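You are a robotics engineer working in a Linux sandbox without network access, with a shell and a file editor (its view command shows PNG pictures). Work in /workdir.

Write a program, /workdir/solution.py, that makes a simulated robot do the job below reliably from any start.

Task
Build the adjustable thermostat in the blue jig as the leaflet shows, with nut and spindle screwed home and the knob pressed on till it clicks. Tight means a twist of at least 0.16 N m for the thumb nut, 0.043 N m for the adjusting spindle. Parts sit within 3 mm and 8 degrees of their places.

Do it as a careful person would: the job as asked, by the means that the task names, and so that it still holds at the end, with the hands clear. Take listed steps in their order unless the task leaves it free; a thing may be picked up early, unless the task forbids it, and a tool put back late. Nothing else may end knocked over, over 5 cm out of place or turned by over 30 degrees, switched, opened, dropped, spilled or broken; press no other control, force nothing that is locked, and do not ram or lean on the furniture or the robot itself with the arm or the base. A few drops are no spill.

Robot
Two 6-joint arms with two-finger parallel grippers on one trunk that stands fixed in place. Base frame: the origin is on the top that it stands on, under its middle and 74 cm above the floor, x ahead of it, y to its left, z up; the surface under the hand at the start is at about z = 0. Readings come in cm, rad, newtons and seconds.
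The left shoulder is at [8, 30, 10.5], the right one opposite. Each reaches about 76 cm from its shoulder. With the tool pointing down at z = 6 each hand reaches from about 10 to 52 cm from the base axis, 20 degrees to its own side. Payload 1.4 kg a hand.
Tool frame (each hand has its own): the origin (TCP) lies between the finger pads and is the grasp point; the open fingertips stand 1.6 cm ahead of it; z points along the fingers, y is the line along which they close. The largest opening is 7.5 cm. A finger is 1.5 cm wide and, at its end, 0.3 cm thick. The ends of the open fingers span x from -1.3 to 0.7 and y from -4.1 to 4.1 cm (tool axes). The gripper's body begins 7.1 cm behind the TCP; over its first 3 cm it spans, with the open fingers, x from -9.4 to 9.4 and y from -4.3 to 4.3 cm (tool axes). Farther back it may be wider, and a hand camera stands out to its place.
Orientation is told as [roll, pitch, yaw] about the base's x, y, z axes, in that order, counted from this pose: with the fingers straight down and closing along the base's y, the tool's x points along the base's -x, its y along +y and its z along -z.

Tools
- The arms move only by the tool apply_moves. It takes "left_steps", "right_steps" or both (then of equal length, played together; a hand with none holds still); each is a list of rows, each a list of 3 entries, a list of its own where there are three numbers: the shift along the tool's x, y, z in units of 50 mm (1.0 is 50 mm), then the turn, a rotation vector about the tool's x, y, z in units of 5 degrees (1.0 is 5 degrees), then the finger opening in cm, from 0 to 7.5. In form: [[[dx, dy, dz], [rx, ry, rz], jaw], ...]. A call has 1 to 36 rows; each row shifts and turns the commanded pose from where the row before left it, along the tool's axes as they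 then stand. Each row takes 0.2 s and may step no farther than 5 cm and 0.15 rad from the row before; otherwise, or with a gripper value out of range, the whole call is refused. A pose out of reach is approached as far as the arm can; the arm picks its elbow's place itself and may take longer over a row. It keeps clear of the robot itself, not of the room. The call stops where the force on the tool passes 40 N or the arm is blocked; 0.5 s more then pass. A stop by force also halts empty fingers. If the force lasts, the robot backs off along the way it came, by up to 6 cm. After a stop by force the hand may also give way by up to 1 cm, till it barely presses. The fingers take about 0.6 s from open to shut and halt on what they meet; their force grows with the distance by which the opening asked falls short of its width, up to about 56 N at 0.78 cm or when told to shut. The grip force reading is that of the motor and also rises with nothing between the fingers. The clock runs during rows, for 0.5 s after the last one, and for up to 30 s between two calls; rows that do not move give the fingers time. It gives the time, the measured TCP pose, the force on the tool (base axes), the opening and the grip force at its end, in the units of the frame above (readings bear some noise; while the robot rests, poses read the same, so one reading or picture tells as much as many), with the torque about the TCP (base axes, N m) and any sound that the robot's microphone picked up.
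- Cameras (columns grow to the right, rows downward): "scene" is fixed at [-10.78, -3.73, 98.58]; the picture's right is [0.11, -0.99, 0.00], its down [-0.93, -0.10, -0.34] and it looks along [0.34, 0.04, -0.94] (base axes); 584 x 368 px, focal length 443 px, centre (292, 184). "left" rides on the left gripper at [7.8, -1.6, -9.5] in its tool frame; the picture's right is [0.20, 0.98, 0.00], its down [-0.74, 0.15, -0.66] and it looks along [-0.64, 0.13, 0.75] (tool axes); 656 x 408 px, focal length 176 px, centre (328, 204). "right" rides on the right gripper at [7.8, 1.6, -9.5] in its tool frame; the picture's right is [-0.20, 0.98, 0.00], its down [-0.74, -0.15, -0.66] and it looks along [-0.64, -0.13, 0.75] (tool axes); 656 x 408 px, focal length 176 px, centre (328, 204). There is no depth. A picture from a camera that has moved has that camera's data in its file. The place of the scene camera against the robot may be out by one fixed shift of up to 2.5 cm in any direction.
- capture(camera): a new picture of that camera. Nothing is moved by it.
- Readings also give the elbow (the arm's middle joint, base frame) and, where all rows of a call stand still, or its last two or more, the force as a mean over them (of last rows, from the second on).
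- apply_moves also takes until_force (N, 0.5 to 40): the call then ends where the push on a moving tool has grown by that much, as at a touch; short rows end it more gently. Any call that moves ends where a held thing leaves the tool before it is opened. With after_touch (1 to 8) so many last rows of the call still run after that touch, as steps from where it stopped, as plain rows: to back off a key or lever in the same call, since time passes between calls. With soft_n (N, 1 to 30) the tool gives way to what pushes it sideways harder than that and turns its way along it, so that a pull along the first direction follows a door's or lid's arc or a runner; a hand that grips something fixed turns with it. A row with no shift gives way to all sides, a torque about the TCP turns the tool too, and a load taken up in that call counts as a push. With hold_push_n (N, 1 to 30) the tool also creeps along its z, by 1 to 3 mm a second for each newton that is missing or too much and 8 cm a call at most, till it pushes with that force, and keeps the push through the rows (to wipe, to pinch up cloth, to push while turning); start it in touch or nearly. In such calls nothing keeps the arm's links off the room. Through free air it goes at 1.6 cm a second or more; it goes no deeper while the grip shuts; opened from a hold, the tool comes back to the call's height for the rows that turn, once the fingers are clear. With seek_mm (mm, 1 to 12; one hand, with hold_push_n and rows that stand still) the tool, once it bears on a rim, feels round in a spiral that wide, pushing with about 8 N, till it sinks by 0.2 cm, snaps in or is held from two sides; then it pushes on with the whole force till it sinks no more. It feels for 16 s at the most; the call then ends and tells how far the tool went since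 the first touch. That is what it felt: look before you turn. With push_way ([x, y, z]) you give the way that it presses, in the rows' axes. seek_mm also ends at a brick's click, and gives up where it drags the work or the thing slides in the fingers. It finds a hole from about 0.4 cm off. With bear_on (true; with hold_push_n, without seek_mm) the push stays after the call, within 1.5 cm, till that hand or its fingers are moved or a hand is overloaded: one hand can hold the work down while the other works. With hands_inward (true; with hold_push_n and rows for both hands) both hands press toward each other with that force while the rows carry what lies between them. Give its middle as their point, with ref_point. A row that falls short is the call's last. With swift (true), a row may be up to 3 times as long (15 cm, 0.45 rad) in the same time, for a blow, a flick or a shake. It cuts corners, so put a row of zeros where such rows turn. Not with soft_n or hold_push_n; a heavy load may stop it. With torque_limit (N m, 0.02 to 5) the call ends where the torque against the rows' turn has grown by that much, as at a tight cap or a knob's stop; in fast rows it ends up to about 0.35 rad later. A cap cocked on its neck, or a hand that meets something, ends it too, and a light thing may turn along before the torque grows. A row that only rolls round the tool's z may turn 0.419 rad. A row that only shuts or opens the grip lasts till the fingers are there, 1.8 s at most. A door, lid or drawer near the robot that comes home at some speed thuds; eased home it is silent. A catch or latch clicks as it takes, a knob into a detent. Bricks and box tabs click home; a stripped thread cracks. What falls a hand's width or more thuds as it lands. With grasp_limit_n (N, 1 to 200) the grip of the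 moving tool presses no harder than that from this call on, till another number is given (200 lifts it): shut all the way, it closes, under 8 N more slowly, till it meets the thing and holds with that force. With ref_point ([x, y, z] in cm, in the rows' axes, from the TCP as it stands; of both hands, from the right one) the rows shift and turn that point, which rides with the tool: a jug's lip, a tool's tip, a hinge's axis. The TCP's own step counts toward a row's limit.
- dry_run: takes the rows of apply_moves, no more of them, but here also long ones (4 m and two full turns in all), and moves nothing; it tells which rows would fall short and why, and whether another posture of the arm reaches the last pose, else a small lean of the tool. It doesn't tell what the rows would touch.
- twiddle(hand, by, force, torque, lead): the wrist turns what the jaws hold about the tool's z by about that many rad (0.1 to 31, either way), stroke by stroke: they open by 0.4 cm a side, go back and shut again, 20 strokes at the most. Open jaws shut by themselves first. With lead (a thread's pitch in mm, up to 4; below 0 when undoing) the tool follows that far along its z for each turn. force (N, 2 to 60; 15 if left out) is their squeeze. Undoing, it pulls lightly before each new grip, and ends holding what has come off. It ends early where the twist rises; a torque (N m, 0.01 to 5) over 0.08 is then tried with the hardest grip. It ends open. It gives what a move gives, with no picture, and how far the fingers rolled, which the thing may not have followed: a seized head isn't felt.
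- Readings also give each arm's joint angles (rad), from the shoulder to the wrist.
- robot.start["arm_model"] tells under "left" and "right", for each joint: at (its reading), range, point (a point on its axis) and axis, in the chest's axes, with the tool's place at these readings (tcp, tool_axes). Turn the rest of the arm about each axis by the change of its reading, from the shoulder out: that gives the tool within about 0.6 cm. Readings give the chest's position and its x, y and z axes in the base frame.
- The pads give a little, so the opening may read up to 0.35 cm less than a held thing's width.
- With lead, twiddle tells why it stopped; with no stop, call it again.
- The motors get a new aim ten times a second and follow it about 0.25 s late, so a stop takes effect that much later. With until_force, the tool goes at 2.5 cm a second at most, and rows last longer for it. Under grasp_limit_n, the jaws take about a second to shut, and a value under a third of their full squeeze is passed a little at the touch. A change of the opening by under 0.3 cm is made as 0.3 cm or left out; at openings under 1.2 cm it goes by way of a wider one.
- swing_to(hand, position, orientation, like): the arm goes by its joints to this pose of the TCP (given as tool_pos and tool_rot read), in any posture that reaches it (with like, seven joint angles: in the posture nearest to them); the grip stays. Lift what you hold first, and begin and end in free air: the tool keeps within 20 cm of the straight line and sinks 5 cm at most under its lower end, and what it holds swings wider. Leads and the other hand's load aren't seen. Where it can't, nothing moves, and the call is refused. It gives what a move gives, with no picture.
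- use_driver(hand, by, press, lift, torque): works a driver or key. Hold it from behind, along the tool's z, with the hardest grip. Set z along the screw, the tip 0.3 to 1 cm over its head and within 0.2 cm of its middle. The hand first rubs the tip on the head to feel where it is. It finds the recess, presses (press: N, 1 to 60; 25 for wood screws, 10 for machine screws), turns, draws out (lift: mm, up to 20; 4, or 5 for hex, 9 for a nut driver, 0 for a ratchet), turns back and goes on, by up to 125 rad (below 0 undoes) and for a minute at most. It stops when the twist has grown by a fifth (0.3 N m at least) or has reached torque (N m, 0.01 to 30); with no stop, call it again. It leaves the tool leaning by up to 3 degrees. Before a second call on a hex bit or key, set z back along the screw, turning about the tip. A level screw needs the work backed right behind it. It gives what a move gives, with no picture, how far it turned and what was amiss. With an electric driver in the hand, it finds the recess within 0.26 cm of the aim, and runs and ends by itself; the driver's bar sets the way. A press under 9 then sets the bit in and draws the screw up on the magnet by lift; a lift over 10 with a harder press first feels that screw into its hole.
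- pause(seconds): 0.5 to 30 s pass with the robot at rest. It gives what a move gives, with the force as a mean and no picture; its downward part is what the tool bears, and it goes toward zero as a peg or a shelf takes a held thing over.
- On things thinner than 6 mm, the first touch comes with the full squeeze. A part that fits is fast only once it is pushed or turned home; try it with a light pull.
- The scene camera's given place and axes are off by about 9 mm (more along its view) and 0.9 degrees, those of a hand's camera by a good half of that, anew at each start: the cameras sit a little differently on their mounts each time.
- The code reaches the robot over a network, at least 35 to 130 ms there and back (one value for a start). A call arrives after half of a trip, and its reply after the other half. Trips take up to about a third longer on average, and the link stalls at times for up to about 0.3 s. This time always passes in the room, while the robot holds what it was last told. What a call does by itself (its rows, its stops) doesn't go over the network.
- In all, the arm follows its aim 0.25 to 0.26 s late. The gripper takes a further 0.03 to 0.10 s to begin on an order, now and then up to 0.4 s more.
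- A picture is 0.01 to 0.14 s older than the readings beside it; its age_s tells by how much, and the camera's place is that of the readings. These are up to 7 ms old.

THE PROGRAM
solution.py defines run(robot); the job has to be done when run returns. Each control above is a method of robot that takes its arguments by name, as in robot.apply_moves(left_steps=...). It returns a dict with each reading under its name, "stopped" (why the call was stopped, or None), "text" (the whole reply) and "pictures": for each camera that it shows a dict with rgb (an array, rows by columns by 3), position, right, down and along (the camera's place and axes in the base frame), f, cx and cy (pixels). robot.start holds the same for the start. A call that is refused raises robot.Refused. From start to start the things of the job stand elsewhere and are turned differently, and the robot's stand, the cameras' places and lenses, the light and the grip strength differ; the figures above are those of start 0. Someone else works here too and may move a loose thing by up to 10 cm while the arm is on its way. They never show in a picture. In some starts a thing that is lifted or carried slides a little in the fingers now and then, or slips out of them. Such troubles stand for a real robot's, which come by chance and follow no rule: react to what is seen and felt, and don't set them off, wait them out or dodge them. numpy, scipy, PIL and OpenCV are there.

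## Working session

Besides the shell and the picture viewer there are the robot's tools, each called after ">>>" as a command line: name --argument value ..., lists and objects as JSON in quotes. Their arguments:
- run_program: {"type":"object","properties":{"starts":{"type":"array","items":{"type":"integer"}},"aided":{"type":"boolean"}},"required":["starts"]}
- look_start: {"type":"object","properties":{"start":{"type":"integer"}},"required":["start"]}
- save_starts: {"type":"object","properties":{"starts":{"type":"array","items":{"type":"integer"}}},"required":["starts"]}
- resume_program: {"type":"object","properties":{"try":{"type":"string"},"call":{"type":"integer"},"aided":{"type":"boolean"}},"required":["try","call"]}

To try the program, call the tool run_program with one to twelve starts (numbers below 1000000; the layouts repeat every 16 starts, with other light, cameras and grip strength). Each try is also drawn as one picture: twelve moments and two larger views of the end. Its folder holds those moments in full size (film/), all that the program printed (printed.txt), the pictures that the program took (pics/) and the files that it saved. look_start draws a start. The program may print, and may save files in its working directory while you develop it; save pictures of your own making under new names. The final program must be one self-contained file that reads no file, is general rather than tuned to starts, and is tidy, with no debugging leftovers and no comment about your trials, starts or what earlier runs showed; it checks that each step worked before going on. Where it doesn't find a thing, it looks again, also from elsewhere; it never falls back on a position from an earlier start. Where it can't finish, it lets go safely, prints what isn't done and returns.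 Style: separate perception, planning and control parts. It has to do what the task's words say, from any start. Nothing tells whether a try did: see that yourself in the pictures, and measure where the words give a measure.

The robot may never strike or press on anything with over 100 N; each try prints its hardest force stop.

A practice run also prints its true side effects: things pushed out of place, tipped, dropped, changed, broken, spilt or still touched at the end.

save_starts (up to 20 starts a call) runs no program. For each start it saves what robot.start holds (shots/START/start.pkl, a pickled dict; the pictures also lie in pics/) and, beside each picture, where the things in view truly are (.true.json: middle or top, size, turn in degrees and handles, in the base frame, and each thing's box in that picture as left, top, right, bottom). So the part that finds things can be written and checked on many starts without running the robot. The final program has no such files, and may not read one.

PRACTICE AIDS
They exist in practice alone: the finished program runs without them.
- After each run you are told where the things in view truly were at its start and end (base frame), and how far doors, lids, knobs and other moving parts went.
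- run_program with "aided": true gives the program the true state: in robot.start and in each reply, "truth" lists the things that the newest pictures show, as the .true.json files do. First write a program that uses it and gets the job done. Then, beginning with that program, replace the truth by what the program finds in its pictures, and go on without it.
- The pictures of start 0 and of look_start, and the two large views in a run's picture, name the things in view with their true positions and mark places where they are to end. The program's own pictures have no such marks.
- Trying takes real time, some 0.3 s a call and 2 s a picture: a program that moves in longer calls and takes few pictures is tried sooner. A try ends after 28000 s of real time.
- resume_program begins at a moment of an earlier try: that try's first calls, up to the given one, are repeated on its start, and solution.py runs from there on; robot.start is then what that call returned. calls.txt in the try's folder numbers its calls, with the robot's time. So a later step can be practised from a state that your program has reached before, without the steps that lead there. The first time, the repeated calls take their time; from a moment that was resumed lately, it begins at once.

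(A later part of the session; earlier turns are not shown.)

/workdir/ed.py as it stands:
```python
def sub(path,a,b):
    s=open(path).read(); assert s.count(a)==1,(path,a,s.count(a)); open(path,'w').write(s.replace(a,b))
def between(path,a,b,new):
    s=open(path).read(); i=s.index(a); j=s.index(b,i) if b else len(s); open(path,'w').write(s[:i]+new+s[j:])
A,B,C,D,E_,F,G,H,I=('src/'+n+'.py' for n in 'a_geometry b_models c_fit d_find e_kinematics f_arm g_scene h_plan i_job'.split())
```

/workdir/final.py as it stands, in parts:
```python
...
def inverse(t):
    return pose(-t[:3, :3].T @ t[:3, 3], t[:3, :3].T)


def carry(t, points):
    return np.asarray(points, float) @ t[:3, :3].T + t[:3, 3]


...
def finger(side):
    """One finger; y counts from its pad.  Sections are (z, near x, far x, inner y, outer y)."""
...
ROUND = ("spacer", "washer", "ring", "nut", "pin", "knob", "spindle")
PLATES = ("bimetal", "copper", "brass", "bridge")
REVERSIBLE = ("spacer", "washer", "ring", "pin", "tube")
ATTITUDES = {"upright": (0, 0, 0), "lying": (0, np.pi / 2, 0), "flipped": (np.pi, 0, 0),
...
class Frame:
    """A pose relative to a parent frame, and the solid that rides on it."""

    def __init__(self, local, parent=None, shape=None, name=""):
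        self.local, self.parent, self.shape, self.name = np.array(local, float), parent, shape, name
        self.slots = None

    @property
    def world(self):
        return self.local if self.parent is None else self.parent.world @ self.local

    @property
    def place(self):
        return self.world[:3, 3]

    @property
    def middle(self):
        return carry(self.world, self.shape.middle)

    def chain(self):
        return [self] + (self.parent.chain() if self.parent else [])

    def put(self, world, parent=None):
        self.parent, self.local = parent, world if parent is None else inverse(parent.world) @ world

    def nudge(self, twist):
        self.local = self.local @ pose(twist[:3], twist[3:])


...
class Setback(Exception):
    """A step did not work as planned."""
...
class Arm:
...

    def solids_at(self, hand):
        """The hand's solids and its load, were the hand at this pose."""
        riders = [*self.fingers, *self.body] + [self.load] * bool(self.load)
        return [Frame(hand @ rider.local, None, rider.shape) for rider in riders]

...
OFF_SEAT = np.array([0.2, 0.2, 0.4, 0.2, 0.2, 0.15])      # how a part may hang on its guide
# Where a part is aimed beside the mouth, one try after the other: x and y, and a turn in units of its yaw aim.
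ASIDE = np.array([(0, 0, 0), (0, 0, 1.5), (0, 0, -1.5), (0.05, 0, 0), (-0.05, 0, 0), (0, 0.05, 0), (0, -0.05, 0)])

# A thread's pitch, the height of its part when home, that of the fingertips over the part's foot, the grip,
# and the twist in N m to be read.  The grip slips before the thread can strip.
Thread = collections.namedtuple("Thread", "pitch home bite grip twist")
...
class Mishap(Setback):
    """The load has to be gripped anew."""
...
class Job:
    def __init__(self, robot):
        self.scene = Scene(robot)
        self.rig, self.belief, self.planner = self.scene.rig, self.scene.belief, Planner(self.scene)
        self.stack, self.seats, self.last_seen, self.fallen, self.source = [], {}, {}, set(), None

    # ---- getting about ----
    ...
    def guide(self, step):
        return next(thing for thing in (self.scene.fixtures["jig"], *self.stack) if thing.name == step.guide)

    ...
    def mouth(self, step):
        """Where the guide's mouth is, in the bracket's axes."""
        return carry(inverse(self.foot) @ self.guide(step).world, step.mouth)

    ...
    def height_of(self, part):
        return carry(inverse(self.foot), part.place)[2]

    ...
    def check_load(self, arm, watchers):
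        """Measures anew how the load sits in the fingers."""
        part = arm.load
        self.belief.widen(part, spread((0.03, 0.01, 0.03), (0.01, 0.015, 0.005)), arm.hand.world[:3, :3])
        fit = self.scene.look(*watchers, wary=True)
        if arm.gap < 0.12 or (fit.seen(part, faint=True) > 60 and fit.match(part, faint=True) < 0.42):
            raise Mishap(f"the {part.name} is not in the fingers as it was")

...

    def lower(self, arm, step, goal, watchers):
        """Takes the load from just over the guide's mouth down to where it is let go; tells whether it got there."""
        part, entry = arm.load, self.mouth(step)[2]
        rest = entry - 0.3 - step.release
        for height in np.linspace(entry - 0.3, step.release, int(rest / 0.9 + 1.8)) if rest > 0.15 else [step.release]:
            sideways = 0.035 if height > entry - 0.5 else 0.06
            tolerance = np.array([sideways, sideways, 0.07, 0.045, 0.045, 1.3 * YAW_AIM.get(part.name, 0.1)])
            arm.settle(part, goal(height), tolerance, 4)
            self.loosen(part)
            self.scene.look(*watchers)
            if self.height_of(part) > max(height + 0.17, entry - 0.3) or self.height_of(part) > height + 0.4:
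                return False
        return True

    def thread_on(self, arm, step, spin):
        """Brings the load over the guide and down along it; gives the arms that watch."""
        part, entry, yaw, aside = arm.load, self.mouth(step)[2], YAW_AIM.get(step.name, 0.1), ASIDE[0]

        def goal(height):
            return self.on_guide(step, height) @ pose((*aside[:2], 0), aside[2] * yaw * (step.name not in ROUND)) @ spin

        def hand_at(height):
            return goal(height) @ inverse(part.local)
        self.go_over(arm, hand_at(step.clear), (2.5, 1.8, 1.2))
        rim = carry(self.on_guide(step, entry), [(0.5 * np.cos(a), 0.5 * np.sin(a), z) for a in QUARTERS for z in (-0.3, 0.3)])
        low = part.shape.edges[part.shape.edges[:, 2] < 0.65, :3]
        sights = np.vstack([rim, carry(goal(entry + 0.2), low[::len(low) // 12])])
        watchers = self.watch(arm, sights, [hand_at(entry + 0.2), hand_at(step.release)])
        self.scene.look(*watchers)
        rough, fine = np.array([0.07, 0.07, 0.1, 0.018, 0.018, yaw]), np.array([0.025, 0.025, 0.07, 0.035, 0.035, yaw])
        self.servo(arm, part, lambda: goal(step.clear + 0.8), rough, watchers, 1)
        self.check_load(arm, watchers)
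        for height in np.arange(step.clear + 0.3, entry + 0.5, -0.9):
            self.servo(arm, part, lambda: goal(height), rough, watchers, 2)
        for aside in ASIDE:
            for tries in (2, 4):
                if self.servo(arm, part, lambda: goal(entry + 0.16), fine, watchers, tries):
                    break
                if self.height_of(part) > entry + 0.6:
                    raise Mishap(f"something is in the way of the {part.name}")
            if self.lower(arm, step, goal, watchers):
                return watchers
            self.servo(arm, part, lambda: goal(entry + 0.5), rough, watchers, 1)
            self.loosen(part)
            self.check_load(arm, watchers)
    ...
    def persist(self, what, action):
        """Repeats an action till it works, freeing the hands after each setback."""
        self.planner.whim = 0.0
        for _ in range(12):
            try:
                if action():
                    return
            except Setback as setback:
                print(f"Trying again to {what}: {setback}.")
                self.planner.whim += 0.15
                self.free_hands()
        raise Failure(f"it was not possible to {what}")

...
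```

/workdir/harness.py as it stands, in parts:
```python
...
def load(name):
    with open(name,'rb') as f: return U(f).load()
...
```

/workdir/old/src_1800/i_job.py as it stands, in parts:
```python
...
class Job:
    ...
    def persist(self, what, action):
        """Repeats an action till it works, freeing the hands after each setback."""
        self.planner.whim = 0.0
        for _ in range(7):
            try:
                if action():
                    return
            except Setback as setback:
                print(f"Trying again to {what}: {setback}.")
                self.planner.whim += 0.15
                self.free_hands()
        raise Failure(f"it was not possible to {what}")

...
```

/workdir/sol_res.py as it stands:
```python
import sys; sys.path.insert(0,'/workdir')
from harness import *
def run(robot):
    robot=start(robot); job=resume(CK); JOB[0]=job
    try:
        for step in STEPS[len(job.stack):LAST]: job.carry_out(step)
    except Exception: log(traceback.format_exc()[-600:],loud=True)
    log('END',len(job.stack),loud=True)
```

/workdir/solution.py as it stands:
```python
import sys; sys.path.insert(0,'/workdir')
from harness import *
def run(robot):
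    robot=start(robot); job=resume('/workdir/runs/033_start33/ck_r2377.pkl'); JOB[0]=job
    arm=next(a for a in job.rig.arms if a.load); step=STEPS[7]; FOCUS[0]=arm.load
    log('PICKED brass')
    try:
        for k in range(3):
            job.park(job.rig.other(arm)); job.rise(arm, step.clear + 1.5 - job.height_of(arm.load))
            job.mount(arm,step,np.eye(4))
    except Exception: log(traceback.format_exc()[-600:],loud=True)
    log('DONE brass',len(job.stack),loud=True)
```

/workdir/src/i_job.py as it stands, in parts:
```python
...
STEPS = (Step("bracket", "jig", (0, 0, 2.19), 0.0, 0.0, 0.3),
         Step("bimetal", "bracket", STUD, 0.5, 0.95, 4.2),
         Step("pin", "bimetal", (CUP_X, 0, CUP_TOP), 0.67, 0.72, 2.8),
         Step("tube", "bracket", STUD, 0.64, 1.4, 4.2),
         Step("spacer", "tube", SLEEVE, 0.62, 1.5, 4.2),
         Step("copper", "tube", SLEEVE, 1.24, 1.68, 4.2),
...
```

```bash
cd /workdir && cat > e_tmp.py <<'EOF'
from ed import *
sub(B,'''PLATES = ("bimetal", "copper", "brass", "bridge")
''','''BLADES = ("bimetal", "copper", "brass")
PLATES = (*BLADES, "bridge")
''')
sub(I,'''# Where a part is aimed beside the mouth, one try after the other: x and y, and a turn in units of its yaw aim.
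# The x is the least certain, as the cameras can only look along a blade that is held.
ASIDE = np.array([(0, 0, 0), (-0.07, 0, 0), (0, 0, 1.5), (0.07, 0, 0), (-0.13, 0, 0), (0, 0, -1.5), (-0.04, 0.06, 0),
                  (-0.04, -0.06, 0), (0.13, 0, 0)])
''','''# Where a part that does not go on is aimed beside the mouth: x and y, and a turn in units of its yaw aim.
ASIDE = np.array([(-0.07, 0, 0), (0, 0, 1.5), (0.07, 0, 0), (0, 0, -1.5), (0, -0.06, 0), (0, 0.06, 0), (-0.12, 0, 0),
                  (0.12, 0, 0)])
''')
sub(I,'''    def lower(self, arm, step, goal, watchers):
''','''    def highest(self, step, height):
        """How high a part that is aimed at this height may stop and still count as being on its guide."""
        return np.clip(self.mouth(step)[2] - 0.3, height + 0.17, height + 0.4)

    def lower(self, arm, step, goal, watchers):
''')
sub(I,'''            if self.height_of(part) > max(height + 0.17, entry - 0.3) or self.height_of(part) > height + 0.4:
''','''            if self.height_of(part) > self.highest(step, height):
''')
sub(I,'''YAW_AIM.get(step.name, 0.1), ASIDE[0]
''','''YAW_AIM.get(step.name, 0.1), np.zeros(3)
''')
sub(I,'''        for aside in ASIDE:
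''','''        for _ in range(7):
''')
sub(I,'''            self.check_load(arm, watchers)
        raise Setback(f"the {part.name} does not go onto the {step.guide}")
''','''            self.check_load(arm, watchers)
            if part.name in BLADES and step.seat + arm.overreach + 0.06 > self.highest(step, step.release):
                raise Mishap(f"the {part.name} has slid too far up between the fingers")
            aside, self.asides = self.asides[0], np.roll(self.asides, -1, 0)
        raise Setback(f"the {part.name} does not go onto the {step.guide}")
''')
sub(I,'''        self.planner.whim = 0.0
''','''        self.planner.whim, self.asides = 0.0, ASIDE
''')
sub(I,'''        self.stack, self.seats, self.last_seen, self.fallen, self.source = [], {}, {}, set(), None
''','''        self.stack, self.seats, self.last_seen, self.fallen = [], {}, {}, set()
        self.source, self.asides = None, ASIDE
''')
sub(F,'''    def solids_at(self, hand):
''','''    @property
    def overreach(self):
        """How far the fingertips reach below the foot of the load."""
        back = inverse(self.load.world)
        return -min(carry(back @ finger.world, finger.shape.pieces[0].corners)[:, 2].min() for finger in self.fingers)

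    def solids_at(self, hand):
''')
EOF
./py e_tmp.py
cat build.py; python3 build.py final.py; wc final.py; python3 -m pyflakes final.py 2>&1 | head; sed -n 1,45p final.py
```

```text
"""Joins src/*.py into one file."""
import glob,re,sys
out=[]
for f in sorted(glob.glob('/workdir/src/[a-i]_*.py')):
    t=open(f).read()
    t=re.sub(r'^from [a-i]_\w+ import \*\n','',t,flags=re.M)
    out.append(t.strip('\n'))
open(sys.argv[1] if len(sys.argv)>1 else '/workdir/final.py','w').write('\n\n\n'.join(out)+'\n')
  2708  16733 143391 final.py
python3.13: No module named pyflakes
"""Builds the adjustable thermostat in the blue jig.

Lengths are in cm, angles in rad, forces in N.  The file has four parts:
geometry (poses and solid models), perception (finding and measuring things in
pictures), control (moving the soft arms exactly) and planning (what to do).
"""
import collections
import contextlib
import copy
import functools
import itertools

import cv2
import numpy as np
from scipy.optimize import linprog
from scipy.spatial import cKDTree
from scipy.spatial.transform import Rotation
from scipy.special import ndtr

# =============================================================================
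# Geometry: poses
# =============================================================================

UP = np.array([0.0, 0.0, 1.0])
TOOL_DOWN = np.diag([-1.0, 1.0, -1.0])


def unit(v):
    v = np.asarray(v, float)
    return v / np.maximum(np.linalg.norm(v, axis=-1, keepdims=True), 1e-12)


def turn(vector):
    """Rotation matrix of a rotation vector."""
    return cv2.Rodrigues(np.asarray(vector, float))[0]


def turn_of(matrix):
    """Rotation vector of a rotation matrix."""
    return Rotation.from_matrix(matrix).as_rotvec()


def pose(place=(0, 0, 0), rotation=None):
    """4x4 pose from a place and a rotation matrix, rotation vector or yaw."""
    result = np.eye(4)
```

```bash
cd /workdir && cat src/h_plan.py | sed -n 45,360p
```

```text
STRANGER_HEIGHT = 9.5       # how tall things are taken to be that do not belong to the kit


def raised(poses, height):
    return pose(height * UP) @ poses


def spins_of(name):
    """The turns about its axis that leave a part as it was."""
    count = 24 if name in ROUND else 4 if name == "tube" else 1
    return np.array([pose(rotation=angle) for angle in np.arange(count) * 2 * np.pi / count])


def finger_room(points, gap):
    """How near points in the tool frame come to the fingers."""
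    return min(shape.distance(points - [0, side * gap / 2, 0], 1.0).min(initial=1.0)
               for shape, side in zip(FINGERS, (1, -1)))


def in_sight(solids, eye, points):
    """Which of the points none of the solids hides from the eye."""
    return first_hits(solids, eye, unit(points - eye))[0] > np.linalg.norm(points - eye, axis=1) - 0.12


def clearances(gaps, points):
    """What is left of the gaps at points of a hand, which needs more room the farther from its tips."""
    return gaps - 0.06 * (TIP - points[:, 2])


def levelling(where):
    """How a part stands to the table, whatever its place and yaw: the row of its pose that gives heights."""
    return tuple(np.round(where[2], 2))


def hand_on(name, contact, rotation, bite, slope):
    """The hand's pose in the part's frame; a hand whose x slopes up or down holds with its pads' low corner."""
    corner = TIP_FAR + 0.25 if slope > 0 else TIP_NEAR - 0.32
    on_pad = np.interp(abs(slope) * (name != "spindle"), (0.05, 0.25), (PAD_PLACE.get(name, 0.12), corner))
    return pose((contact.x, 0, contact.z), rotation) @ pose((-on_pad, 0, bite - TIP))


@functools.cache
def grips_between(name, start, goal, rough):
    """Grips that keep the hand off the table with the part at both levellings, best first."""
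    rows, options, grips = np.swapaxes([start, goal] @ spins_of(name), 0, 1), [], []
    for table, flaw in ((CONTACTS, 0.0), (SPARE_CONTACTS, 0.8), (ROUGH_CONTACTS, 0.8))[:2 + rough]:
        for contact in (Contact(*entry) for entry in table.get(name, [])):
            for yaw, lean in itertools.product(contact.yaws, LEANS):
                rotation = turn(yaw * UP) @ turn((0, lean, 0)) @ TOOL_DOWN @ turn(contact.skew * UP)
                steepest = rows[[0, 1], (rows[..., :3] @ rotation[:, 2]).argmin(1)]
                tilt = np.arccos(np.clip(-steepest[:, :3] @ rotation[:, 2], -1, 1)).max()
                options.append((tilt, flaw, contact, rotation, steepest))
    least = min(option[0] for option in options)
    for tilt, flaw, contact, rotation, steepest in options:
        bites = [(contact.bite, 0.0)] + [entry for entry in SHALLOW_BITES if entry[0] < contact.bite - 0.1]
        for bite, poorer in bites * int(tilt < min(least + 0.54, 1.4)):
            hand = hand_on(name, contact, rotation, bite, steepest[0, :3] @ rotation[:, 0])
            points = hand_points(round(contact.width + SPARE_GAP, 1))
            heights = steepest[:, :3] @ carry(hand, points).T + steepest[:, 3:]
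            if clearances(heights, points).min() > -0.11:
                if finger_room(carry(inverse(hand), SHAPES[name].edges[:, :3]), contact.width + 0.1) > 0:
                    grips.append(Grip(0.8 * (tilt - least) + flaw + poorer, hand, contact.width))
    return sorted(grips, key=lambda grip: grip.flaw)


@functools.cache
def releases_for(name):
    """Tilted poses on and just over the table, and the tilt that the part surely topples to from each."""
    shape, releases = SHAPES[name], []
    axes = [(0, 1, 0)] if name in (*ROUND, "tube") else [(0, 1, 0), (0, -1, 0), (1, 0, 0), (-1, 0, 0)]
    for tilt, axis in itertools.product(RIGHTING_TILTS, np.array(axes)):
        end = pose(rotation=(tilt + 0.1) * axis)
        for _ in range(4):
            end = draped(shape, end, [])
        releases += [(raised(grounded(shape, pose(rotation=tilt * axis)), drop), tilt_of(end)) for drop in (0.0, 0.5, 1.0)]
    return releases


class Planner:
    """Finds postures and routes that keep the arms clear of the table, its things and each other."""

    def __init__(self, scene):
        self.scene, self.random = scene, np.random.default_rng(1)
        self.whim = 0.0      # how far chance sways the choice of a grip, so that one that failed is not kept to
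        self.stances = {}

    # ---- room ----

    def _gaps(self, points, things, within):
        """Each point's distance from the table and the things, up to a limit."""
        flat = points.reshape(-1, 3)
        beside, above = at_cells(self.scene.to_strangers, flat), flat[:, 2] - STRANGER_HEIGHT
        gaps = np.minimum(np.minimum(flat[:, 2], within), np.hypot(beside, np.maximum(above, 0)) - 0.5)
        tree = cKDTree(flat, balanced_tree=False, compact_nodes=False)
        for thing in things:
            near = tree.query_ball_point(thing.middle, thing.shape.radius + within)
            if near:
                gaps[near] = np.minimum(gaps[near], thing.shape.distance(carry(inverse(thing.world), flat[near]), within))
        return gaps.reshape(points.shape[:-1])

    def _arm_room(self, arm, postures, company=None):
        """The room around the arm's links, with the other arm as it is or in each posture of `company`."""
        balls, other = arm.balls(postures), self.scene.rig.other(arm)
        hand, links = slice(len(HAND_BALLS) + 1), slice(len(HAND_BALLS), OWN_BASE.start)

        def apart(first, first_radii, second, second_radii):
            distance = np.linalg.norm(first[..., :, None, :] - second[..., None, :, :], axis=-1)
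            return (distance - first_radii[:, None] - second_radii).min((-1, -2))
        return np.min([(self._gaps(balls[..., links, :], self.scene.leaflets, 8.0) - BALL_RADII[links]).min(-1),
                       (np.linalg.norm(balls[..., :2], axis=-1) - BALL_RADII).min(-1) - 4.0,
                       apart(balls[..., hand, :], BALL_RADII[hand], balls[..., OWN_BASE, :], BALL_RADII[OWN_BASE]),
                       *(apart(balls, BALL_RADII + ARM_MARGIN, other.balls(q), BALL_RADII) for q in company or [other.q])], axis=0)

    def _things(self, but=None):
        held = [arm.load for arm in self.scene.rig.arms]
        return [thing for thing in self.scene.things + self.scene.leaflets if thing is not but and thing not in held]

    def room(self, arm, postures):
        """The room around the arm, its hand and its load in each posture."""
        points = hand_points(np.ceil(arm.gap * 2) / 2)[::2]
        if arm.load:
            points = np.vstack([points, carry(arm.load.local, arm.load.shape.edges[::12, :3])])
        gaps = self._gaps(carry_all(arm.hand_pose(postures), points), self._things(), 2 * ROUTE_MARGIN)
        return np.minimum(gaps.min(-1), self._arm_room(arm, postures))

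    def _hand_room(self, hand, width, things):
        """The room around a hand at work, shut and open; parts of it that are far from the tips need more."""
        gaps = (round(width, 1), round(width + SPARE_GAP, 1))
        points = np.vstack([hand_points(gap) for gap in gaps])
        outer = clearances(self._gaps(carry(hand, points), things, 2.0), points).min()
        near = [carry(inverse(hand) @ thing.world, thing.shape.edges[::2, :3]) for thing in things
                if np.linalg.norm(thing.middle - hand[:3, 3]) < thing.shape.radius + 7]
        return min(outer, *(finger_room(np.vstack(near), gap) for gap in gaps)) if near else outer

    # ---- grips ----

    @staticmethod
    def _is_allowed(arm, hand):
        """Whether the robot lets the hand work there, with some play towards the arm's own foot."""
        nearer = pose(0.8 * unit((arm.foot.place - hand[:3, 3]) * [1, 1, 0]) - 0.4 * UP) @ hand
        return arm.may_take(arm.posture(nearer)[0])

    def _best_stance(self, arm, grip, part, places, rise):
        hands, things, best = places @ grip.hand, self._things(part), None
        postures, margins = arm.posture(np.array([hands, raised(hands, rise)]))
        steep = hands[:, 2, 2] < hands[:, 2, 2].min() + 0.015
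        usable = np.flatnonzero((margins.min(0) > 0.045) & steep)
        if not len(usable):
            return None
        room = self._arm_room(arm, postures, [PARKED]).min(0)
        ease = np.minimum(margins.min(0), 0.3) - 0.04 * np.abs(postures[0, :, 5]) + 0.08 * np.minimum(room - 4.0, 0)
        ease -= self.whim * self.random.random(len(ease))
        for k in sorted(usable, key=lambda k: -ease[k]):
            if room[k] < -2.5 or (best and ease[k] + 0.8 < best[0] + 0.02):
                continue
            touching, hovering = (self._hand_room(raised(hands[k], lift), grip.width, things) for lift in (0.0, 0.5))
            sights = carry(places[k], part.shape.edges[::8, :3])
            seen = in_sight(things, carry(hands[k], arm.camera.local[:3, 3]) - 3.0 * UP, sights).mean()
            merit = ease[k] + 1.5 * min(touching, 0.2) + min(hovering, 0.5) - 1.5 * (1 - seen)
            if touching > -0.11 and hovering > 0.12 and (best is None or merit > best[0]):
                if room[k] > 5.5 or self._is_allowed(arm, hands[k]):
                    best = (merit, places[k])
        return best

    def _stance(self, arm, grip, part, where, rise):
        """The best spin of the part at this pose to work at with this grip, as (merit, pose), or None."""
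        key = (arm.side, grip.hand.tobytes(), where.tobytes())
        if key not in self.stances:
            self.stances[key] = self._best_stance(arm, grip, part, where @ spins_of(part.name), rise)
        return self.stances[key]

    def _transfer(self, part, start, goal, rise, rough=False):
        """The best way to take the part from its start to the goal in one grip, or None."""
        grips, best = grips_between(part.name, levelling(start), levelling(goal), rough), None
        for grip, arm in itertools.product(grips, self.scene.rig.arms):
            if best and 2.2 - grip.flaw < best.merit:
                break
            pick = self._stance(arm, grip, part, start, 2.0)
            place = pick and self._stance(arm, grip, part, goal, rise)
            if place and (best is None or pick[0] + place[0] - grip.flaw > best.merit):
                spin = inverse(start) @ pick[1]
                best = Transfer(pick[0] + place[0] - grip.flaw, arm, spin @ grip.hand, grip.width, place[1] @ inverse(spin))
        return best

    def free_spots(self, part, rest, near):
        """Poses of the part on the open table, resting like this, roughly in the order of their distance from a point."""
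        rest = pose(-carry(rest, part.shape.middle) * [1, 1, 0]) @ rest
        taken = footprint([*self._things(part), self.scene.trunk]) | (self.scene.to_strangers < 3)
        cells = CELLS[~grown(taken, part.shape.radius + 2.5) & (CELLS[..., 0] > 10) & (CELLS[..., 0] < 45)]
        order = np.argsort(np.linalg.norm(cells - near[:2], axis=1) * self.random.uniform(1, 4, len(cells)))
        return (pose((*cell, 0), self.random.uniform(-np.pi, np.pi)) @ rest for cell in cells[order[:40]])

    def _righting(self, part, start, near):
        """A transfer to the table that leaves the part nearer to upright once it has toppled, or None."""
        for rest, end_tilt in releases_for(part.name):
            if end_tilt < tilt_of(start) - 0.7 and grips_between(part.name, levelling(start), levelling(rest), True):
                options = (self._transfer(part, start, spot, 2.0, True) for spot in self.free_spots(part, rest, near))
                options = list(itertools.islice(filter(None, options), 3))
                if options:
                    return max(options, key=lambda way: way.merit)
        return None

    def move_for(self, part, goal, rise):
        """The next transfer that brings the part on towards the goal, or None, and whether it ends there.

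        If one grip will not do, the part is first righted, or shifted to a spot from which it goes on."""
        self.stances, near, options = {}, (2 * goal[:3, 3] + part.place) / 3, []
        attitude = attitude_of(part.name, part.world)
        tumbled = attitude in TUMBLES.get(part.name, [])
        way = self._transfer(part, part.world, goal, rise)
        if way:
            return way, True
        way = self._righting(part, part.world, near) if tumbled else None
        if way:
            return way, False
        for spot in self.free_spots(part, stencil(part.name, attitude).rest, near):
            first = self._transfer(part, part.world, spot, 2.0, True)
            second = first and (self._transfer(part, spot, goal, rise) or tumbled and self._righting(part, spot, near))
            if second:
                options.append((first.merit + 2 * second.merit, first))
            if len(options) > 2:
                break
        return max(options, key=lambda option: option[0])[1] if options else None, False

    def stroke(self, hand):
        """The arm that can best roll round this upright hand's axis, and the hand's turns in a clockwise stroke."""
        options = []
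        for arm in self.scene.rig.arms:
            outward = hand[:2, 3] - arm.foot.place[:2]
            angles = yaw_of(hand @ pose(rotation=TOOL_DOWN)) - np.arctan2(*outward[::-1]) + np.linspace(-1.9, 1.9, 17)
            turns = np.array([pose(rotation=angle) for angle in angles])
            margins = arm.posture(np.array([hand @ turns, raised(hand @ turns, 1.0)]))[1].min(0)
            options.append((np.minimum(margins, 0.3).sum() - 10 * (margins.min() < 0.04), arm, turns))
        return max(options, key=lambda option: option[0])[1:]

    # ---- viewpoints ----

    def viewpoint(self, arm, sights, distances, elevations, merit=None, company=()):
        """A route to a posture from which the arm's camera sees these points well, or None.

        `company` are poses that the other hand is going to take meanwhile."""
        count, uniform, target, other = 12000, self.random.uniform, sights.mean(0), self.scene.rig.other(arm)
        azimuth, elevation = uniform(-np.pi, np.pi, count), uniform(*elevations, count)
        towards = np.c_[np.cos(elevation) * np.cos(azimuth), np.cos(elevation) * np.sin(azimuth), np.sin(elevation)]
        eyes = target + towards * uniform(*distances, count)[:, None]
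        leans = Rotation.from_rotvec(self.random.normal(0, 0.45, (count, 3)) * [1, 1, 0]).as_matrix()
        cameras = np.tile(np.eye(4), (count, 1, 1))
        cameras[:, :3, :3] = leans @ turns_about(UP, uniform(-np.pi, np.pi, count)) @ TOOL_DOWN @ arm.camera.local[:3, :3]
        cameras[:, :3, 3] = eyes
        x, y, depth = np.einsum("na,nab->bn", target - eyes, cameras[:, :3, :3])
        postures, margins = arm.posture(cameras @ inverse(arm.camera.local))
        framed = (np.abs(x) < 1.2 * depth) & (np.abs(y) < 0.75 * depth)
        past_hand = (y < -0.4 * depth) | (np.abs(x) > (0.75 + 0.04 * arm.gap) * depth + 0.55 * y)
        usable = np.flatnonzero(framed & past_hand & (margins > 0.06))
        worth = -0.05 * np.linalg.norm(eyes - target, axis=1) - 0.03 * depth - 0.08 * np.abs(postures - arm.q).max(1)
        worth = worth + (merit(towards) if merit else 0)
        theirs = [other.q] + [other.posture(hand)[0] for hand in company]
        usable = usable[self._arm_room(arm, postures[usable], theirs) > ROUTE_MARGIN]
        usable = usable[np.argsort(-worth[usable])[:400]]
        usable = usable[self.room(arm, postures[usable]) > ROUTE_MARGIN][:60] if len(usable) else usable
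        standing = self._things() + [self.scene.trunk, *other.links, other.foot]
        moments = [standing + other.solids_at(hand) for hand in company or [other.hand.world]]
        for k in usable:
            local, own = carry(inverse(cameras[k]), sights), arm.solids_at(cameras[k] @ inverse(arm.camera.local))
            shown = (np.abs(local[:, :2]) < [1.6, 1.0] * local[:, 2:]).all(1) & in_sight(own, eyes[k], sights)
            worth[k] += 3.0 * np.mean([shown & in_sight(solids, eyes[k], sights) for solids in moments])
        for k in usable[np.argsort(-worth[usable])[:8]]:
            if "no clear posture" not in arm.objection(postures[k:k + 1]):
                route = self.route(arm, postures[k], 15)
                if route:
                    return route
        return None

    # ---- routes ----

    def _is_clear(self, arm, stations, margin):
        legs = [np.linspace(a, b, int(np.abs(b - a) @ [45, 45, 35, 25, 20, 12] / 2.0) + 2) for a, b in zip(stations, stations[1:])]
        postures = np.vstack(legs)
        tips = arm.hand_pose(postures)[:, :3, 3]
        room, needed = self.room(arm, postures), margin
        for end in (0, -1):
            spare = min(0.7 * room[end], room[end] - 0.1) - 0.3 * (ROUTE_MARGIN - margin)
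            needed = np.minimum(needed, spare + 0.1 * margin * np.linalg.norm(tips - tips[end], axis=1))
        ease = arm.kinematics.margin(postures)
        if (room < needed).any() or ease.min() < min(ease[0], ease[-1], 0.03) - 0.01:
            return False
        return not arm.objection(postures[np.linspace(1, len(postures) - 1, 24).astype(int)])

    def route(self, arm, goal, tries=150, margin=ROUTE_MARGIN):
        """Postures that lead the arm to the goal posture: straight, over the top, or by a random way."""
        start, back, limits = arm.q, -SHOULDER, arm.kinematics.range
        ways = [[start + back * lift] * (lift > 0) + [goal + back * sink] * (sink > 0)
                for lift, sink in itertools.product((0, 0.12, 0.25, 0.45), repeat=2)]
        ways.sort(key=lambda way: np.linalg.norm(np.diff([start, *way, goal], axis=0), axis=1).sum())
        for size in np.linspace(0.15, 0.7, tries):
            lift, sink = self.random.choice((0.1, 0.25), 2)
            between = (start + goal) / 2 + back * 0.4 + self.random.normal(0, size, 6)
            ways.append([start + back * lift, np.clip(between, limits[:, 0] + 0.15, limits[:, 1] - 0.15), goal + back * sink])
        for way in ways:
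            route = [*(np.clip(q, limits[:, 0] + 0.05, limits[:, 1] - 0.05) for q in way), goal]
            if self._is_clear(arm, [start, *route], margin):
                return route
        return None

    def way_out(self, arm):
        """A nearby posture with more room, which the arm reaches without coming nearer to anything; or None."""
        steps = self.random.normal(0, 0.07, (120, 1, 6)) * [1, 1, 1, 1.5, 1.5, 1]
        postures = arm.q + steps * np.array([0.0, 0.3, 0.65, 1.0])[:, None]
        room = np.minimum(self.room(arm, postures), 20 * arm.kinematics.margin(postures))
        for k in np.argsort(-room[:, -1])[:15]:
            if room[k].min() > room[k, 0] - 0.1 and not arm.objection(postures[k, 1:]):
                return postures[k, -1]
        return None
```

```bash
cd /workdir && ./py -c "
from harness import *
from t45 import R
job=load('runs/033_start33/ck_r2377.pkl')[0]; arm=job.rig.arms[0]; s=STEPS[7]; print(arm.overreach, s.seat+arm.overreach+.06, job.highest(s,s.release))
job=load('runs/034_start44/ck_2.pkl')[0]; print(sorted(job.__dict__))"; (cat sol_res.py; echo "CK='/workdir/runs/034_start44/ck_2.pkl'; LAST=3") > solution.py
```

```text
0.6450250630688072 2.685025063068807 2.52
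['belief', 'fallen', 'last_seen', 'planner', 'rig', 'scene', 'seats', 'source', 'stack']
```

>>> resume_program --try "034_start44" --call 751 --aided true

```text
start 44: the program ran to its end; ended at 2749 s after 3093 calls; force stops 0; side effects: none; picture: runs/038_start44/film.png
truly, at the start (base frame, cm): thermostat bracket middle [13.9, 14.2, 2.1], turned -22.0 degrees; bimetal strip middle [19.2, 24.1, 1.7], turned -88.0 degrees; square ceramic tube middle [40.4, 15.5, 1.0], turned -71.0 degrees; ceramic spacer middle [24.3, -13.5, 1.9], turned -86.0 degrees; copper contact blade middle [22.9, 26.5, 1.6], turned -86.0 degrees; ceramic spacer middle [20.5, -14.0, 2.7], turned -90.0 degrees; brass contact blade middle [29.2, 25.8, 1.4], turned -90.0 degrees; ceramic spacer middle [31.3, -13.9, 1.9], turned -63.0 degrees; steel bridge middle [32.9, 26.4, 1.8], turned -87.0 degrees; red stop ring middle [25.3, -18.4, 2.6], turned -90.0 degrees; thumb nut middle [35.3, -2.1, 0.6], turned 121.0 degrees; adjusting spindle middle [13.9, -5.5, 0.9], turned 155.0 degrees; black knob middle [33.5, -25.1, 0.9], turned -126.0 degrees; stiff-lead thermostat middle [32.6, -36.2, 4.7], turned -84.0 degrees; stiff-lead thermostat middle [32.6, -42.3, 4.7], turned -103.0 degrees; stiff-lead thermostat middle [26.4, -36.1, 4.7], turned -77.0 degrees
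truly, at the end (base frame, cm): thermostat bracket middle [22.5, 6.0, 4.0], turned -91.0 degrees; bimetal strip middle [22.5, 6.2, 2.8], turned -90.0 degrees; ceramic push pin middle [4.4, -5.8, 0.2], turned -85.0 degrees; ceramic spacer middle [24.3, -13.5, 1.9], turned -86.0 degrees; copper contact blade middle [22.9, 26.5, 1.6], turned -86.0 degrees; ceramic spacer middle [20.5, -14.0, 2.7], turned -90.0 degrees; brass contact blade middle [29.2, 25.8, 1.4], turned -90.0 degrees; ceramic spacer middle [31.3, -13.9, 1.9], turned -63.0 degrees; steel bridge middle [32.9, 26.4, 1.8], turned -87.0 degrees; red stop ring middle [25.3, -18.4, 2.6], turned -90.0 degrees; thumb nut middle [35.3, -2.1, 0.6], turned 121.0 degrees; adjusting spindle middle [5.1, -7.7, 0.9], turned -174.0 degrees; black knob middle [33.5, -25.1, 0.9], turned -126.0 degrees; stiff-lead thermostat middle [20.2, -36.0, 4.7], turned -94.0 degrees; stiff-lead thermostat middle [26.4, -36.1, 4.7], turned -77.0 degrees; stiff-lead thermostat middle [20.2, -42.5, 4.7], turned -78.0 degrees
Trying again to fit the pin: the fingers missed the pin.
Trying again to fit the pin: the robot refused a move: it found no way there; nothing moved.
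Trying again to fit the pin: no grip takes the pin to its seat.
Trying again to fit the pin: the fingers missed the pin.
Trying again to fit the pin: the fingers missed the pin.
Trying again to fit the pin: there is no clear way for the left arm.
Trying again to fit the pin: the robot refused a move: it found no way there; nothing moved.
Trying again to fit the pin: the right arm fell short.
Trying again to fit the pin: the robot refused a move: it found no way there; nothing moved.
Trying again to fit the pin: no grip takes the pin to its seat.
Trying again to fit the pin: the right arm fell short.
Trying again to fit the pin: the right arm fell short.
[3844 1855s] n run
    for step in STEPS[len(job.stack):LAST]: job.carry_out(step)
                                            ~~~~~~~~~~~~~^^^^^^
  File "/workdir/harness.py", line 63, in g
    t=time.time(); r=f(self,*a,**k)
                     ~^^^^^^^^^^^^^
  File "/workdir/src/i_job.py", line 570, in carry_out
    self.persist(f"fit the {step.name}", lambda: self.fit_part(step))
    ~~~~~~~~~~~~^^^^^^^^^^^^^^^^^^^^^^^^^^^^^^^^^^^^^^^^^^^^^^^^^^^^^
  File "/workdir/src/i_job.py", line 565, in persist
    raise Failure(f"it was not possible to {what}")
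i_job.Failure: it was not possible to fit the pin

[3844 1855s] END 2
```

```bash
cd /workdir; grep -v "route\|objection\|settle\|look[0-9]\|viewpoint" runs/038*/log.txt | cut -c1-220 | head -50
```

```text
[798 321s] IDENT pin 7 0.6s ['0.61', '0.43', '0.37'] 1 None
[819 341s] IDENT pin 10 0.5s ['0.51', '0.43', '0.33'] 0 None
[1032 537s] IDENT pin 36 1.0s ['1.13', '0.95', '0.80'] 0 [ 6.16 -9.67 -0.  ] 0/0 T[4.4, -5.6, 0.2] -85/90 z[-0.1, 0.5]
[1118 562s] transfer pin [ 6.16 -9.67 -0.  ] 13.5s 82 0 direct 0.72 right contact [0.39 0.1  0.67] toolz [-0.  0. -1.] toolx [-0.97 -0.26  0.  ] [-0.27 -0.96 -0.  ]
[1159 598s] shut 0.00 20.90
[1159 598s] RECOVER the fingers missed the pin T[4.4, -5.6, 0.2] -85/90 z[-0.1, 0.5]
[1159 598s] CHECKPOINT r1159 call 1159
[1189 626s] IDENT pin 2 0.7s ['1.32', '0.98', '0.94'] 1 [ 3.88 -5.75  0.2 ] -174/91 T[4.4, -5.6, 0.2] -85/90 z[-0.1, 0.5]
[1197 638s] IDENT pin 3 1.1s ['1.34', '0.96', '0.95'] 1 [ 5.14 -5.62  0.2 ] 4/91 T[4.4, -5.6, 0.2] -85/90 z[-0.1, 0.5]
[1201 643s] IDENT pin 4 1.4s ['1.32', '0.98', '0.94'] 1 [ 5.15 -5.61  0.2 ] 4/91 T[4.4, -5.6, 0.2] -85/90 z[-0.1, 0.5]
[1289 666s] transfer pin [ 5.15 -5.61  0.2 ] 18.1s 85 14 RELAY [17.33  2.04  0.2 ] tilt 91 0.40 right contact [ 0.12 -0.    0.6 ] toolz [ 0.01  0.   -1.  ] toolx [-1.   -0.07 -0.01] [-0.52 -0.85 -0.01]
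[1291 670s] WAYOUT right True [ 42.89 -30.58  27.98]
[1293 675s] WAYOUT right True [ 39.45 -26.99  39.06]
[1301 687s] TEXT apply_moves None ["right hand out of reach, approached as far as the arm can: row 1 (row 1: the arm would meet the robot's body; short by 0.8 cm and 0.035 rad)", "right joints allow a turn about the tool
[1302 687s] RECOVER the robot refused a move: it found no way there; nothing moved T[4.4, -5.6, 0.2] -85/90 z[-0.1, 0.5]
[1302 687s] CHECKPOINT r1302 call 1302
[1469 731s] transfer pin [ 5.17 -5.58  0.2 ] 34.5s 159 26 None
[1469 731s] RECOVER no grip takes the pin to its seat T[4.4, -5.6, 0.2] -85/90 z[-0.1, 0.5]
[1469 731s] CHECKPOINT r1469 call 1469
[1480 742s] IDENT pin 2 0.5s ['1.17', '1.01', '1.00'] 1 [ 3.9  -5.74  0.2 ] -177/91 T[4.4, -5.6, 0.2] -85/90 z[-0.1, 0.5]
[1488 753s] IDENT pin 3 0.8s ['1.25', '1.00', '0.96'] 1 [ 3.88 -5.73  0.2 ] -175/91 T[4.4, -5.6, 0.2] -85/90 z[-0.1, 0.5]
[1493 759s] IDENT pin 4 1.1s ['1.29', '1.05', '0.98'] 1 [ 3.89 -5.71  0.2 ] -175/91 T[4.4, -5.6, 0.2] -85/90 z[-0.1, 0.5]
[1501 764s] transfer pin [ 3.89 -5.71  0.2 ] 1.0s 5 0 RELAY [15.45  1.58  1.03] tilt 9 -0.34 left contact [0.04 0.   0.84] toolz [-0.51 -0.05 -0.86] toolx [-0.86 -0.08  0.51] [-0.33  0.53 -0.78]
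[1564 850s] shut 0.00 0.00
[1564 850s] RECOVER the fingers missed the pin T[4.4, -5.6, 0.2] -85/90 z[-0.1, 0.5]
[1564 850s] CHECKPOINT r1564 call 1564
[1571 858s] WAYOUT left True [ 4.71 -6.13  7.43]
[1593 882s] IDENT pin 2 1.3s ['1.06', '1.03', '0.99'] 2 None
[1605 898s] IDENT pin 4 2.4s ['1.02', '0.99', '0.93'] 2 None
[1609 904s] IDENT pin 5 2.6s ['1.07', '1.01', '0.92'] 2 None
[1804 1078s] IDENT pin 33 8.1s ['1.10', '1.08', '0.98'] 2 [ 5.6  -9.67  0.  ] 0/0 T[4.4, -5.6, 0.2] -85/90 z[-0.1, 0.5]
[1817 1102s] IDENT pin 35 8.3s ['1.03', '0.98', '0.91'] 3 [ 5.19 -5.61  0.2 ] 5/91 T[4.4, -5.6, 0.2] -85/90 z[-0.1, 0.5]
[1826 1119s] IDENT pin 37 8.2s ['1.12', '0.94', '0.89'] 1 [ 3.96 -5.7   0.19] -175/91 T[4.4, -5.6, 0.2] -85/90 z[-0.1, 0.5]
[1835 1127s] transfer pin [ 3.96 -5.7   0.19] 0.9s 5 0 RELAY [16.45  0.08  1.03] tilt 9 -0.35 left contact [0.04 0.   0.84] toolz [-0.51 -0.04 -0.86] toolx [-0.86 -0.07  0.51] [-0.31  0.54 -0.78]
[1897 1198s] shut 0.03 0.10
[1897 1198s] RECOVER the fingers missed the pin T[4.4, -5.7, 0.2] -85/90 z[-0.1, 0.4]
[1897 1198s] CHECKPOINT r1897 call 1897
[1903 1204s] WAYOUT left True [ 4.71 -5.81  6.79]
[1917 1218s] IDENT pin 2 0.5s ['1.20', '0.94', '0.88'] 1 [ 5.13 -5.68  0.2 ] 13/91 T[4.4, -5.8, 0.2] -85/90 z[0.0, 0.5]
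[1925 1228s] IDENT pin 3 1.7s ['1.11', '1.00', '0.94'] 2 [ 5.13 -5.75  0.2 ] 7/91 T[4.4, -5.8, 0.2] -85/90 z[0.0, 0.5]
[1933 1236s] IDENT pin 5 2.6s ['1.05', '0.97', '0.96'] 2 None
[1937 1241s] IDENT pin 6 2.5s ['1.02', '1.02', '0.93'] 2 None
[2142 1418s] IDENT pin 34 8.4s ['0.99', '0.98', '0.97'] 3 [ 5.1  -5.64  0.2 ] 17/91 T[4.4, -5.8, 0.2] -85/90 z[0.0, 0.5]
[2170 1451s] IDENT pin 38 9.6s ['1.09', '1.02', '0.92'] 2 [ 5.13 -5.75  0.2 ] 5/91 T[4.4, -5.8, 0.2] -85/90 z[0.0, 0.5]
[2174 1466s] IDENT pin 39 9.3s ['1.11', '0.94', '0.92'] 1 [ 5.13 -5.75  0.19] 5/91 T[4.4, -5.8, 0.2] -85/90 z[0.0, 0.5]
[2424 1506s] transfer pin [ 5.13 -5.75  0.19] 34.8s 247 33 RELAY [16.45  2.05  0.2 ] tilt 91 -0.43 left contact [0.09 0.   1.14] toolz [-0.25 -0.02 -0.97] toolx [-0.97 -0.08  0.25] [-0.68  0.69  0.25]
[2426 1509s] WAYOUT left True [43.06 29.49 28.91]
[2428 1513s] WAYOUT left True [39.26 30.13 37.52]
[2430 1516s] WAYOUT left True [38.84 31.09 29.71]
[2432 1520s] WAYOUT left True [39.19 31.02 25.15]
```

```bash
cd /workdir && grep -h "IDENT pin\|IDENT spindle" runs/*_start12/log.txt | cut -c1-170 | head; grep -h "viewpoint\|route" runs/034_start44/log.txt | awk -F'[[ ]' '$2<180 && $2>85' | cut -c1-120 | head -40; grep "spindle" runs/034_start44/log.txt | cut -c1-200 | head -5; grep -v "route\|objection\|settle\|look[0-9]\|viewpoint\|IDENT\|WAYOUT\|CHECK" runs/038*/log.txt | cut -c1-260 | sed -n '12,40p'
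```

```text
[171 169s] IDENT spindle 20 1.6s ['1.30', '0.99', '0.67'] 0 [11.85 -4.66  0.9 ] 152/90 T[13.9, -5.5, 0.9] 155/90 z[0.0, 1.8]
[171 177s] IDENT pin 20 0.9s ['1.32', '0.52', '0.44'] 0 [ 5.59 -5.59  0.  ] 0/0 T[5.6, -5.5, 0.7] -152/0 z[0.0, 1.3]
[155 197s] IDENT spindle 20 6.1s ['1.30', '1.00', '0.77'] 0 [11.94 -4.73  0.9 ] -5/90 T[13.9, -5.5, 0.9] 155/90 z[0.0, 1.8]
[155 221s] IDENT pin 20 2.2s ['1.21', '0.66', '0.55'] 0 [ 5.74 -5.58 -0.  ] -0/0 T[5.6, -5.5, 0.7] -152/0 z[0.0, 1.3]
[154 207s] IDENT spindle 20 9.5s ['1.30', '1.01', '0.61'] 0 [11.88 -4.71  0.9 ] 152/90 T[13.9, -5.5, 0.9] 155/90 z[0.0, 1.8]
[154 263s] IDENT pin 20 4.2s ['1.31', '0.70', '0.65'] 0 [ 5.68 -5.63  0.  ] 0/0 T[5.6, -5.5, 0.7] -152/0 z[0.0, 1.3]
[164 179s] IDENT spindle 21 5.8s ['1.25', '0.88', '0.56'] 0 [11.88 -4.74  0.9 ] 152/90 T[13.9, -5.5, 0.9] 155/90 z[0.0, 1.8]
[164 202s] IDENT pin 21 0.6s ['1.31', '0.75', '0.73'] 0 [ 5.63 -5.63  0.  ] 0/0 T[5.6, -5.5, 0.7] -152/0 z[0.0, 1.3]
[89 111s] route left 0 0.4s [12.  -8.  14.8]
[90 112s] route left 0 0.4s [11.4 -4.8 14.9]
[92 113s] route left 4 1.1s [10.9 -5.6 13.6]
[92 113s] viewpoint left 3.3s [ 1.33 -3.19  1.  ] [ 6.19  3.95 22.18]
[96 118s] route left 1 0.2s [43.1 29.7 28.5]
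[100 123s] route right 1 0.2s [ 30.4 -24.6  13.3]
[100 123s] viewpoint right 0.7s [ 27.74 -23.43   1.  ] [-3.34  3.65 20.55]
[105 128s] route right 3 0.2s [24.6 -9.6 13.5]
[105 128s] viewpoint right 0.9s [ 22.27 -15.94   1.  ] [ 6.05 -2.88 17.82]
[111 136s] route right 1 0.1s [ 43.7 -31.5  14.1]
[111 136s] viewpoint right 0.7s [ 39.53 -33.22   1.  ] [ 3.36 -5.61 21.54]
[116 140s] route right 2 0.2s [  4.6 -17.1  13.3]
[116 140s] viewpoint right 0.8s [  2.08 -26.08   1.  ] [ 6.2   4.13 21.71]
[122 147s] route right 3 0.3s [30.8 -9.8 13.6]
[122 147s] viewpoint right 0.8s [ 26.67 -14.6    1.  ] [-1.54 -2.93 18.48]
[127 154s] route right 3 0.4s [28.3  8.3 13.6]
[127 154s] viewpoint right 1.6s [22.78  6.29  1.  ] [-4.35 -0.2  17.54]
[133 165s] route right 4 1.8s [ -4.3 -21.1  14.1]
[133 165s] viewpoint right 3.0s [  4.07 -34.04   1.  ] [-9.96  7.2  22.61]
[139 174s] route right 1 0.2s [  6.5 -11.3  13.5]
[139 174s] viewpoint right 1.2s [ 0.76 -3.35  1.  ] [ 6.59 -3.97 22.98]
[144 181s] route right 1 0.2s [ 17.5 -29.9  14.1]
[144 181s] viewpoint right 1.3s [ 12.34 -27.97   1.  ] [ 1.51  3.6  22.2 ]
[147 185s] route right 1 0.3s [ 43.  -30.4  27.8]
[151 190s] route left 1 0.2s [18.   0.5 14.4]
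[151 190s] viewpoint left 1.6s [22.78  6.29  1.  ] [-6.78  5.47 17.23]
[156 198s] route left 1 0.2s [ 4.3 16.5 14.1]
[156 198s] viewpoint left 1.3s [ 6.57 27.17  1.  ] [-7.05 -4.68 22.44]
[159 317s] route left 1 9.9s [43.1 29.7 28.5]
[163 322s] route right 1 0.1s [10.5 -5.7  6.8]
[163 322s] viewpoint right 0.9s [ 5.75 -6.    1.  ] [-0.75 -8.4  10.39]
[168 332s] route right 1 0.3s [13.1 -8.4  5.8]
[168 332s] viewpoint right 1.7s [ 5.72 -5.7   1.  ] [-0.69 -5.63 12.  ]
[173 337s] route right 4 1.0s [ 23.4 -31.7   3.6]
[173 337s] viewpoint right 1.5s [ 27.15 -41.56   1.  ] [-9.54  5.04 10.95]
[178 348s] route right 2 0.8s [ 43.1 -30.5  27.8]
[158 269s] IDENT spindle 20 11.7s ['1.27', '0.97', '0.59'] 0 [11.97 -4.73  0.91] 155/90 T[13.9, -5.5, 0.9] 155/90 z[0.0, 1.8]
[1389 1349s] FINAL [('bracket', [22.5, 6.0, 4.0], -91.0, 0), ('bimetal', [22.5, 6.2, 2.8], -90.0, 0), ('tube', [40.4, 15.5, 1.0], -71.0, 0), ('copper', [22.9, 26.5, 1.6], -86.0, 0), ('brass', [29.2, 2
[1835 1127s] transfer pin [ 3.96 -5.7   0.19] 0.9s 5 0 RELAY [16.45  0.08  1.03] tilt 9 -0.35 left contact [0.04 0.   0.84] toolz [-0.51 -0.04 -0.86] toolx [-0.86 -0.07  0.51] [-0.31  0.54 -0.78]
[1897 1198s] shut 0.03 0.10
[1897 1198s] RECOVER the fingers missed the pin T[4.4, -5.7, 0.2] -85/90 z[-0.1, 0.4]
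[2424 1506s] transfer pin [ 5.13 -5.75  0.19] 34.8s 247 33 RELAY [16.45  2.05  0.2 ] tilt 91 -0.43 left contact [0.09 0.   1.14] toolz [-0.25 -0.02 -0.97] toolx [-0.97 -0.08  0.25] [-0.68  0.69  0.25]
[2433 1521s] RECOVER there is no clear way for the left arm T[4.4, -5.8, 0.2] -85/90 z[0.0, 0.5]
[2687 1559s] transfer pin [ 5.13 -5.75  0.19] 38.1s 252 41 RELAY [16.42  0.97  0.2 ] tilt 91 -0.33 right contact [ 0.08 -0.    0.59] toolz [ 0.1   0.01 -1.  ] toolx [-0.99 -0.08 -0.1 ] [-0.66 -0.74 -0.1 ]
[2694 1564s] TEXT apply_moves None ["right hand out of reach, approached as far as the arm can: row 1 (row 1: the arm would meet the robot's body; short by 0.7 cm and 0.035 rad)", "right joints allow a turn about the tool's z of: [0.349, -0.698]"] ['right hand
[2695 1565s] RECOVER the robot refused a move: it found no way there; nothing moved T[4.4, -5.8, 0.2] -85/90 z[0.0, 0.5]
[2920 1603s] transfer pin [ 5.16 -5.75  0.19] 33.6s 217 22 RELAY [15.89  1.    0.2 ] tilt 91 -1.05 right contact [0.06 0.   1.16] toolz [-0.41 -0.04 -0.91] toolx [-0.91 -0.08  0.41] [-0.56  0.72  0.41]
[2927 1608s] TEXT apply_moves None ["right hand out of reach, approached as far as the arm can: row 1 (row 1: the arm would meet the robot's body; short by 0.7 cm and 0.035 rad)", "right joints allow a turn about the tool's z of: [0.873, -0.698]"] ['right hand
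[2928 1609s] RECOVER the right arm fell short T[4.4, -5.8, 0.2] -85/90 z[0.0, 0.5]
[3066 1636s] transfer pin [ 5.09 -5.8   0.19] 22.6s 132 19 RELAY [16.99 -0.4   0.2 ] tilt 91 -0.73 right contact [0.12 0.   0.6 ] toolz [ 0.01  0.   -1.  ] toolx [-1.   -0.1  -0.01] [-0.77  0.64 -0.01]
[3077 1650s] TEXT apply_moves None ["right hand out of reach, approached as far as the arm can: row 4 (row 4: the arm would meet the robot's body; short by 0.4 cm and 0.0 rad)", "right joints allow a turn about the tool's z of: [0.175, -0.524]"] ['right hand o
[3078 1650s] RECOVER the robot refused a move: it found no way there; nothing moved T[4.4, -5.8, 0.2] -85/90 z[0.0, 0.5]
[3080 1651s] TEXT apply_moves None ["right hand out of reach, approached as far as the arm can: row 1 (row 1: the arm would meet the robot's body; short by 1.0 cm and 0.052 rad)", "right joints allow a turn about the tool's z of: [0.175, -0.698]"] ['right hand
[3304 1700s] transfer pin [ 5.05 -5.78  0.19] 41.5s 218 32 None
[3304 1700s] RECOVER no grip takes the pin to its seat T[4.4, -5.8, 0.2] -85/90 z[0.0, 0.5]
[3563 1777s] transfer pin [ 5.12 -5.76  0.19] 39.1s 227 23 RELAY [16.52  1.63  0.2 ] tilt 91 -0.52 right contact [ 0.12 -0.    0.6 ] toolz [ 0.01  0.   -1.  ] toolx [-1.   -0.09 -0.01] [-0.81  0.58 -0.01]
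[3576 1793s] TEXT apply_moves None ["right hand out of reach, approached as far as the arm can: row 1 (row 1: the arm would meet the robot's body; short by 0.6 cm and 0.017 rad)", "right joints allow a turn about the tool's z of: [0.175, 0.0]"] ['right hand ou
[3577 1794s] RECOVER the right arm fell short T[4.4, -5.8, 0.2] -85/90 z[0.0, 0.5]
[3829 1845s] transfer pin [ 5.34 -5.7   0.19] 41.7s 243 45 RELAY [15.86 -2.02  0.2 ] tilt 91 -1.21 right contact [ 0.14 -0.    0.92] toolz [-0.16 -0.02 -0.99] toolx [-0.98 -0.12  0.16] [-0.56  0.81  0.16]
[3839 1853s] TEXT apply_moves None ["right hand out of reach, approached as far as the arm can: row 1 (row 1: the arm would meet the robot's body; short by 0.3 cm and 0.017 rad)", "right joints allow a turn about the tool's z of: [0.0, -0.698]"] ['right hand o
[3840 1853s] RECOVER the right arm fell short T[4.4, -5.8, 0.2] -85/90 z[0.0, 0.5]
[3844 1855s] n run
    for step in STEPS[len(job.stack):LAST]: job.carry_out(step)
                                            ~~~~~~~~~~~~~^^^^^^
  File "/workdir/harness.py", line 63, in g
    t=time.time(); r=f(self,*a,**k)
                     ~^^^^^^^^^^^^^
```

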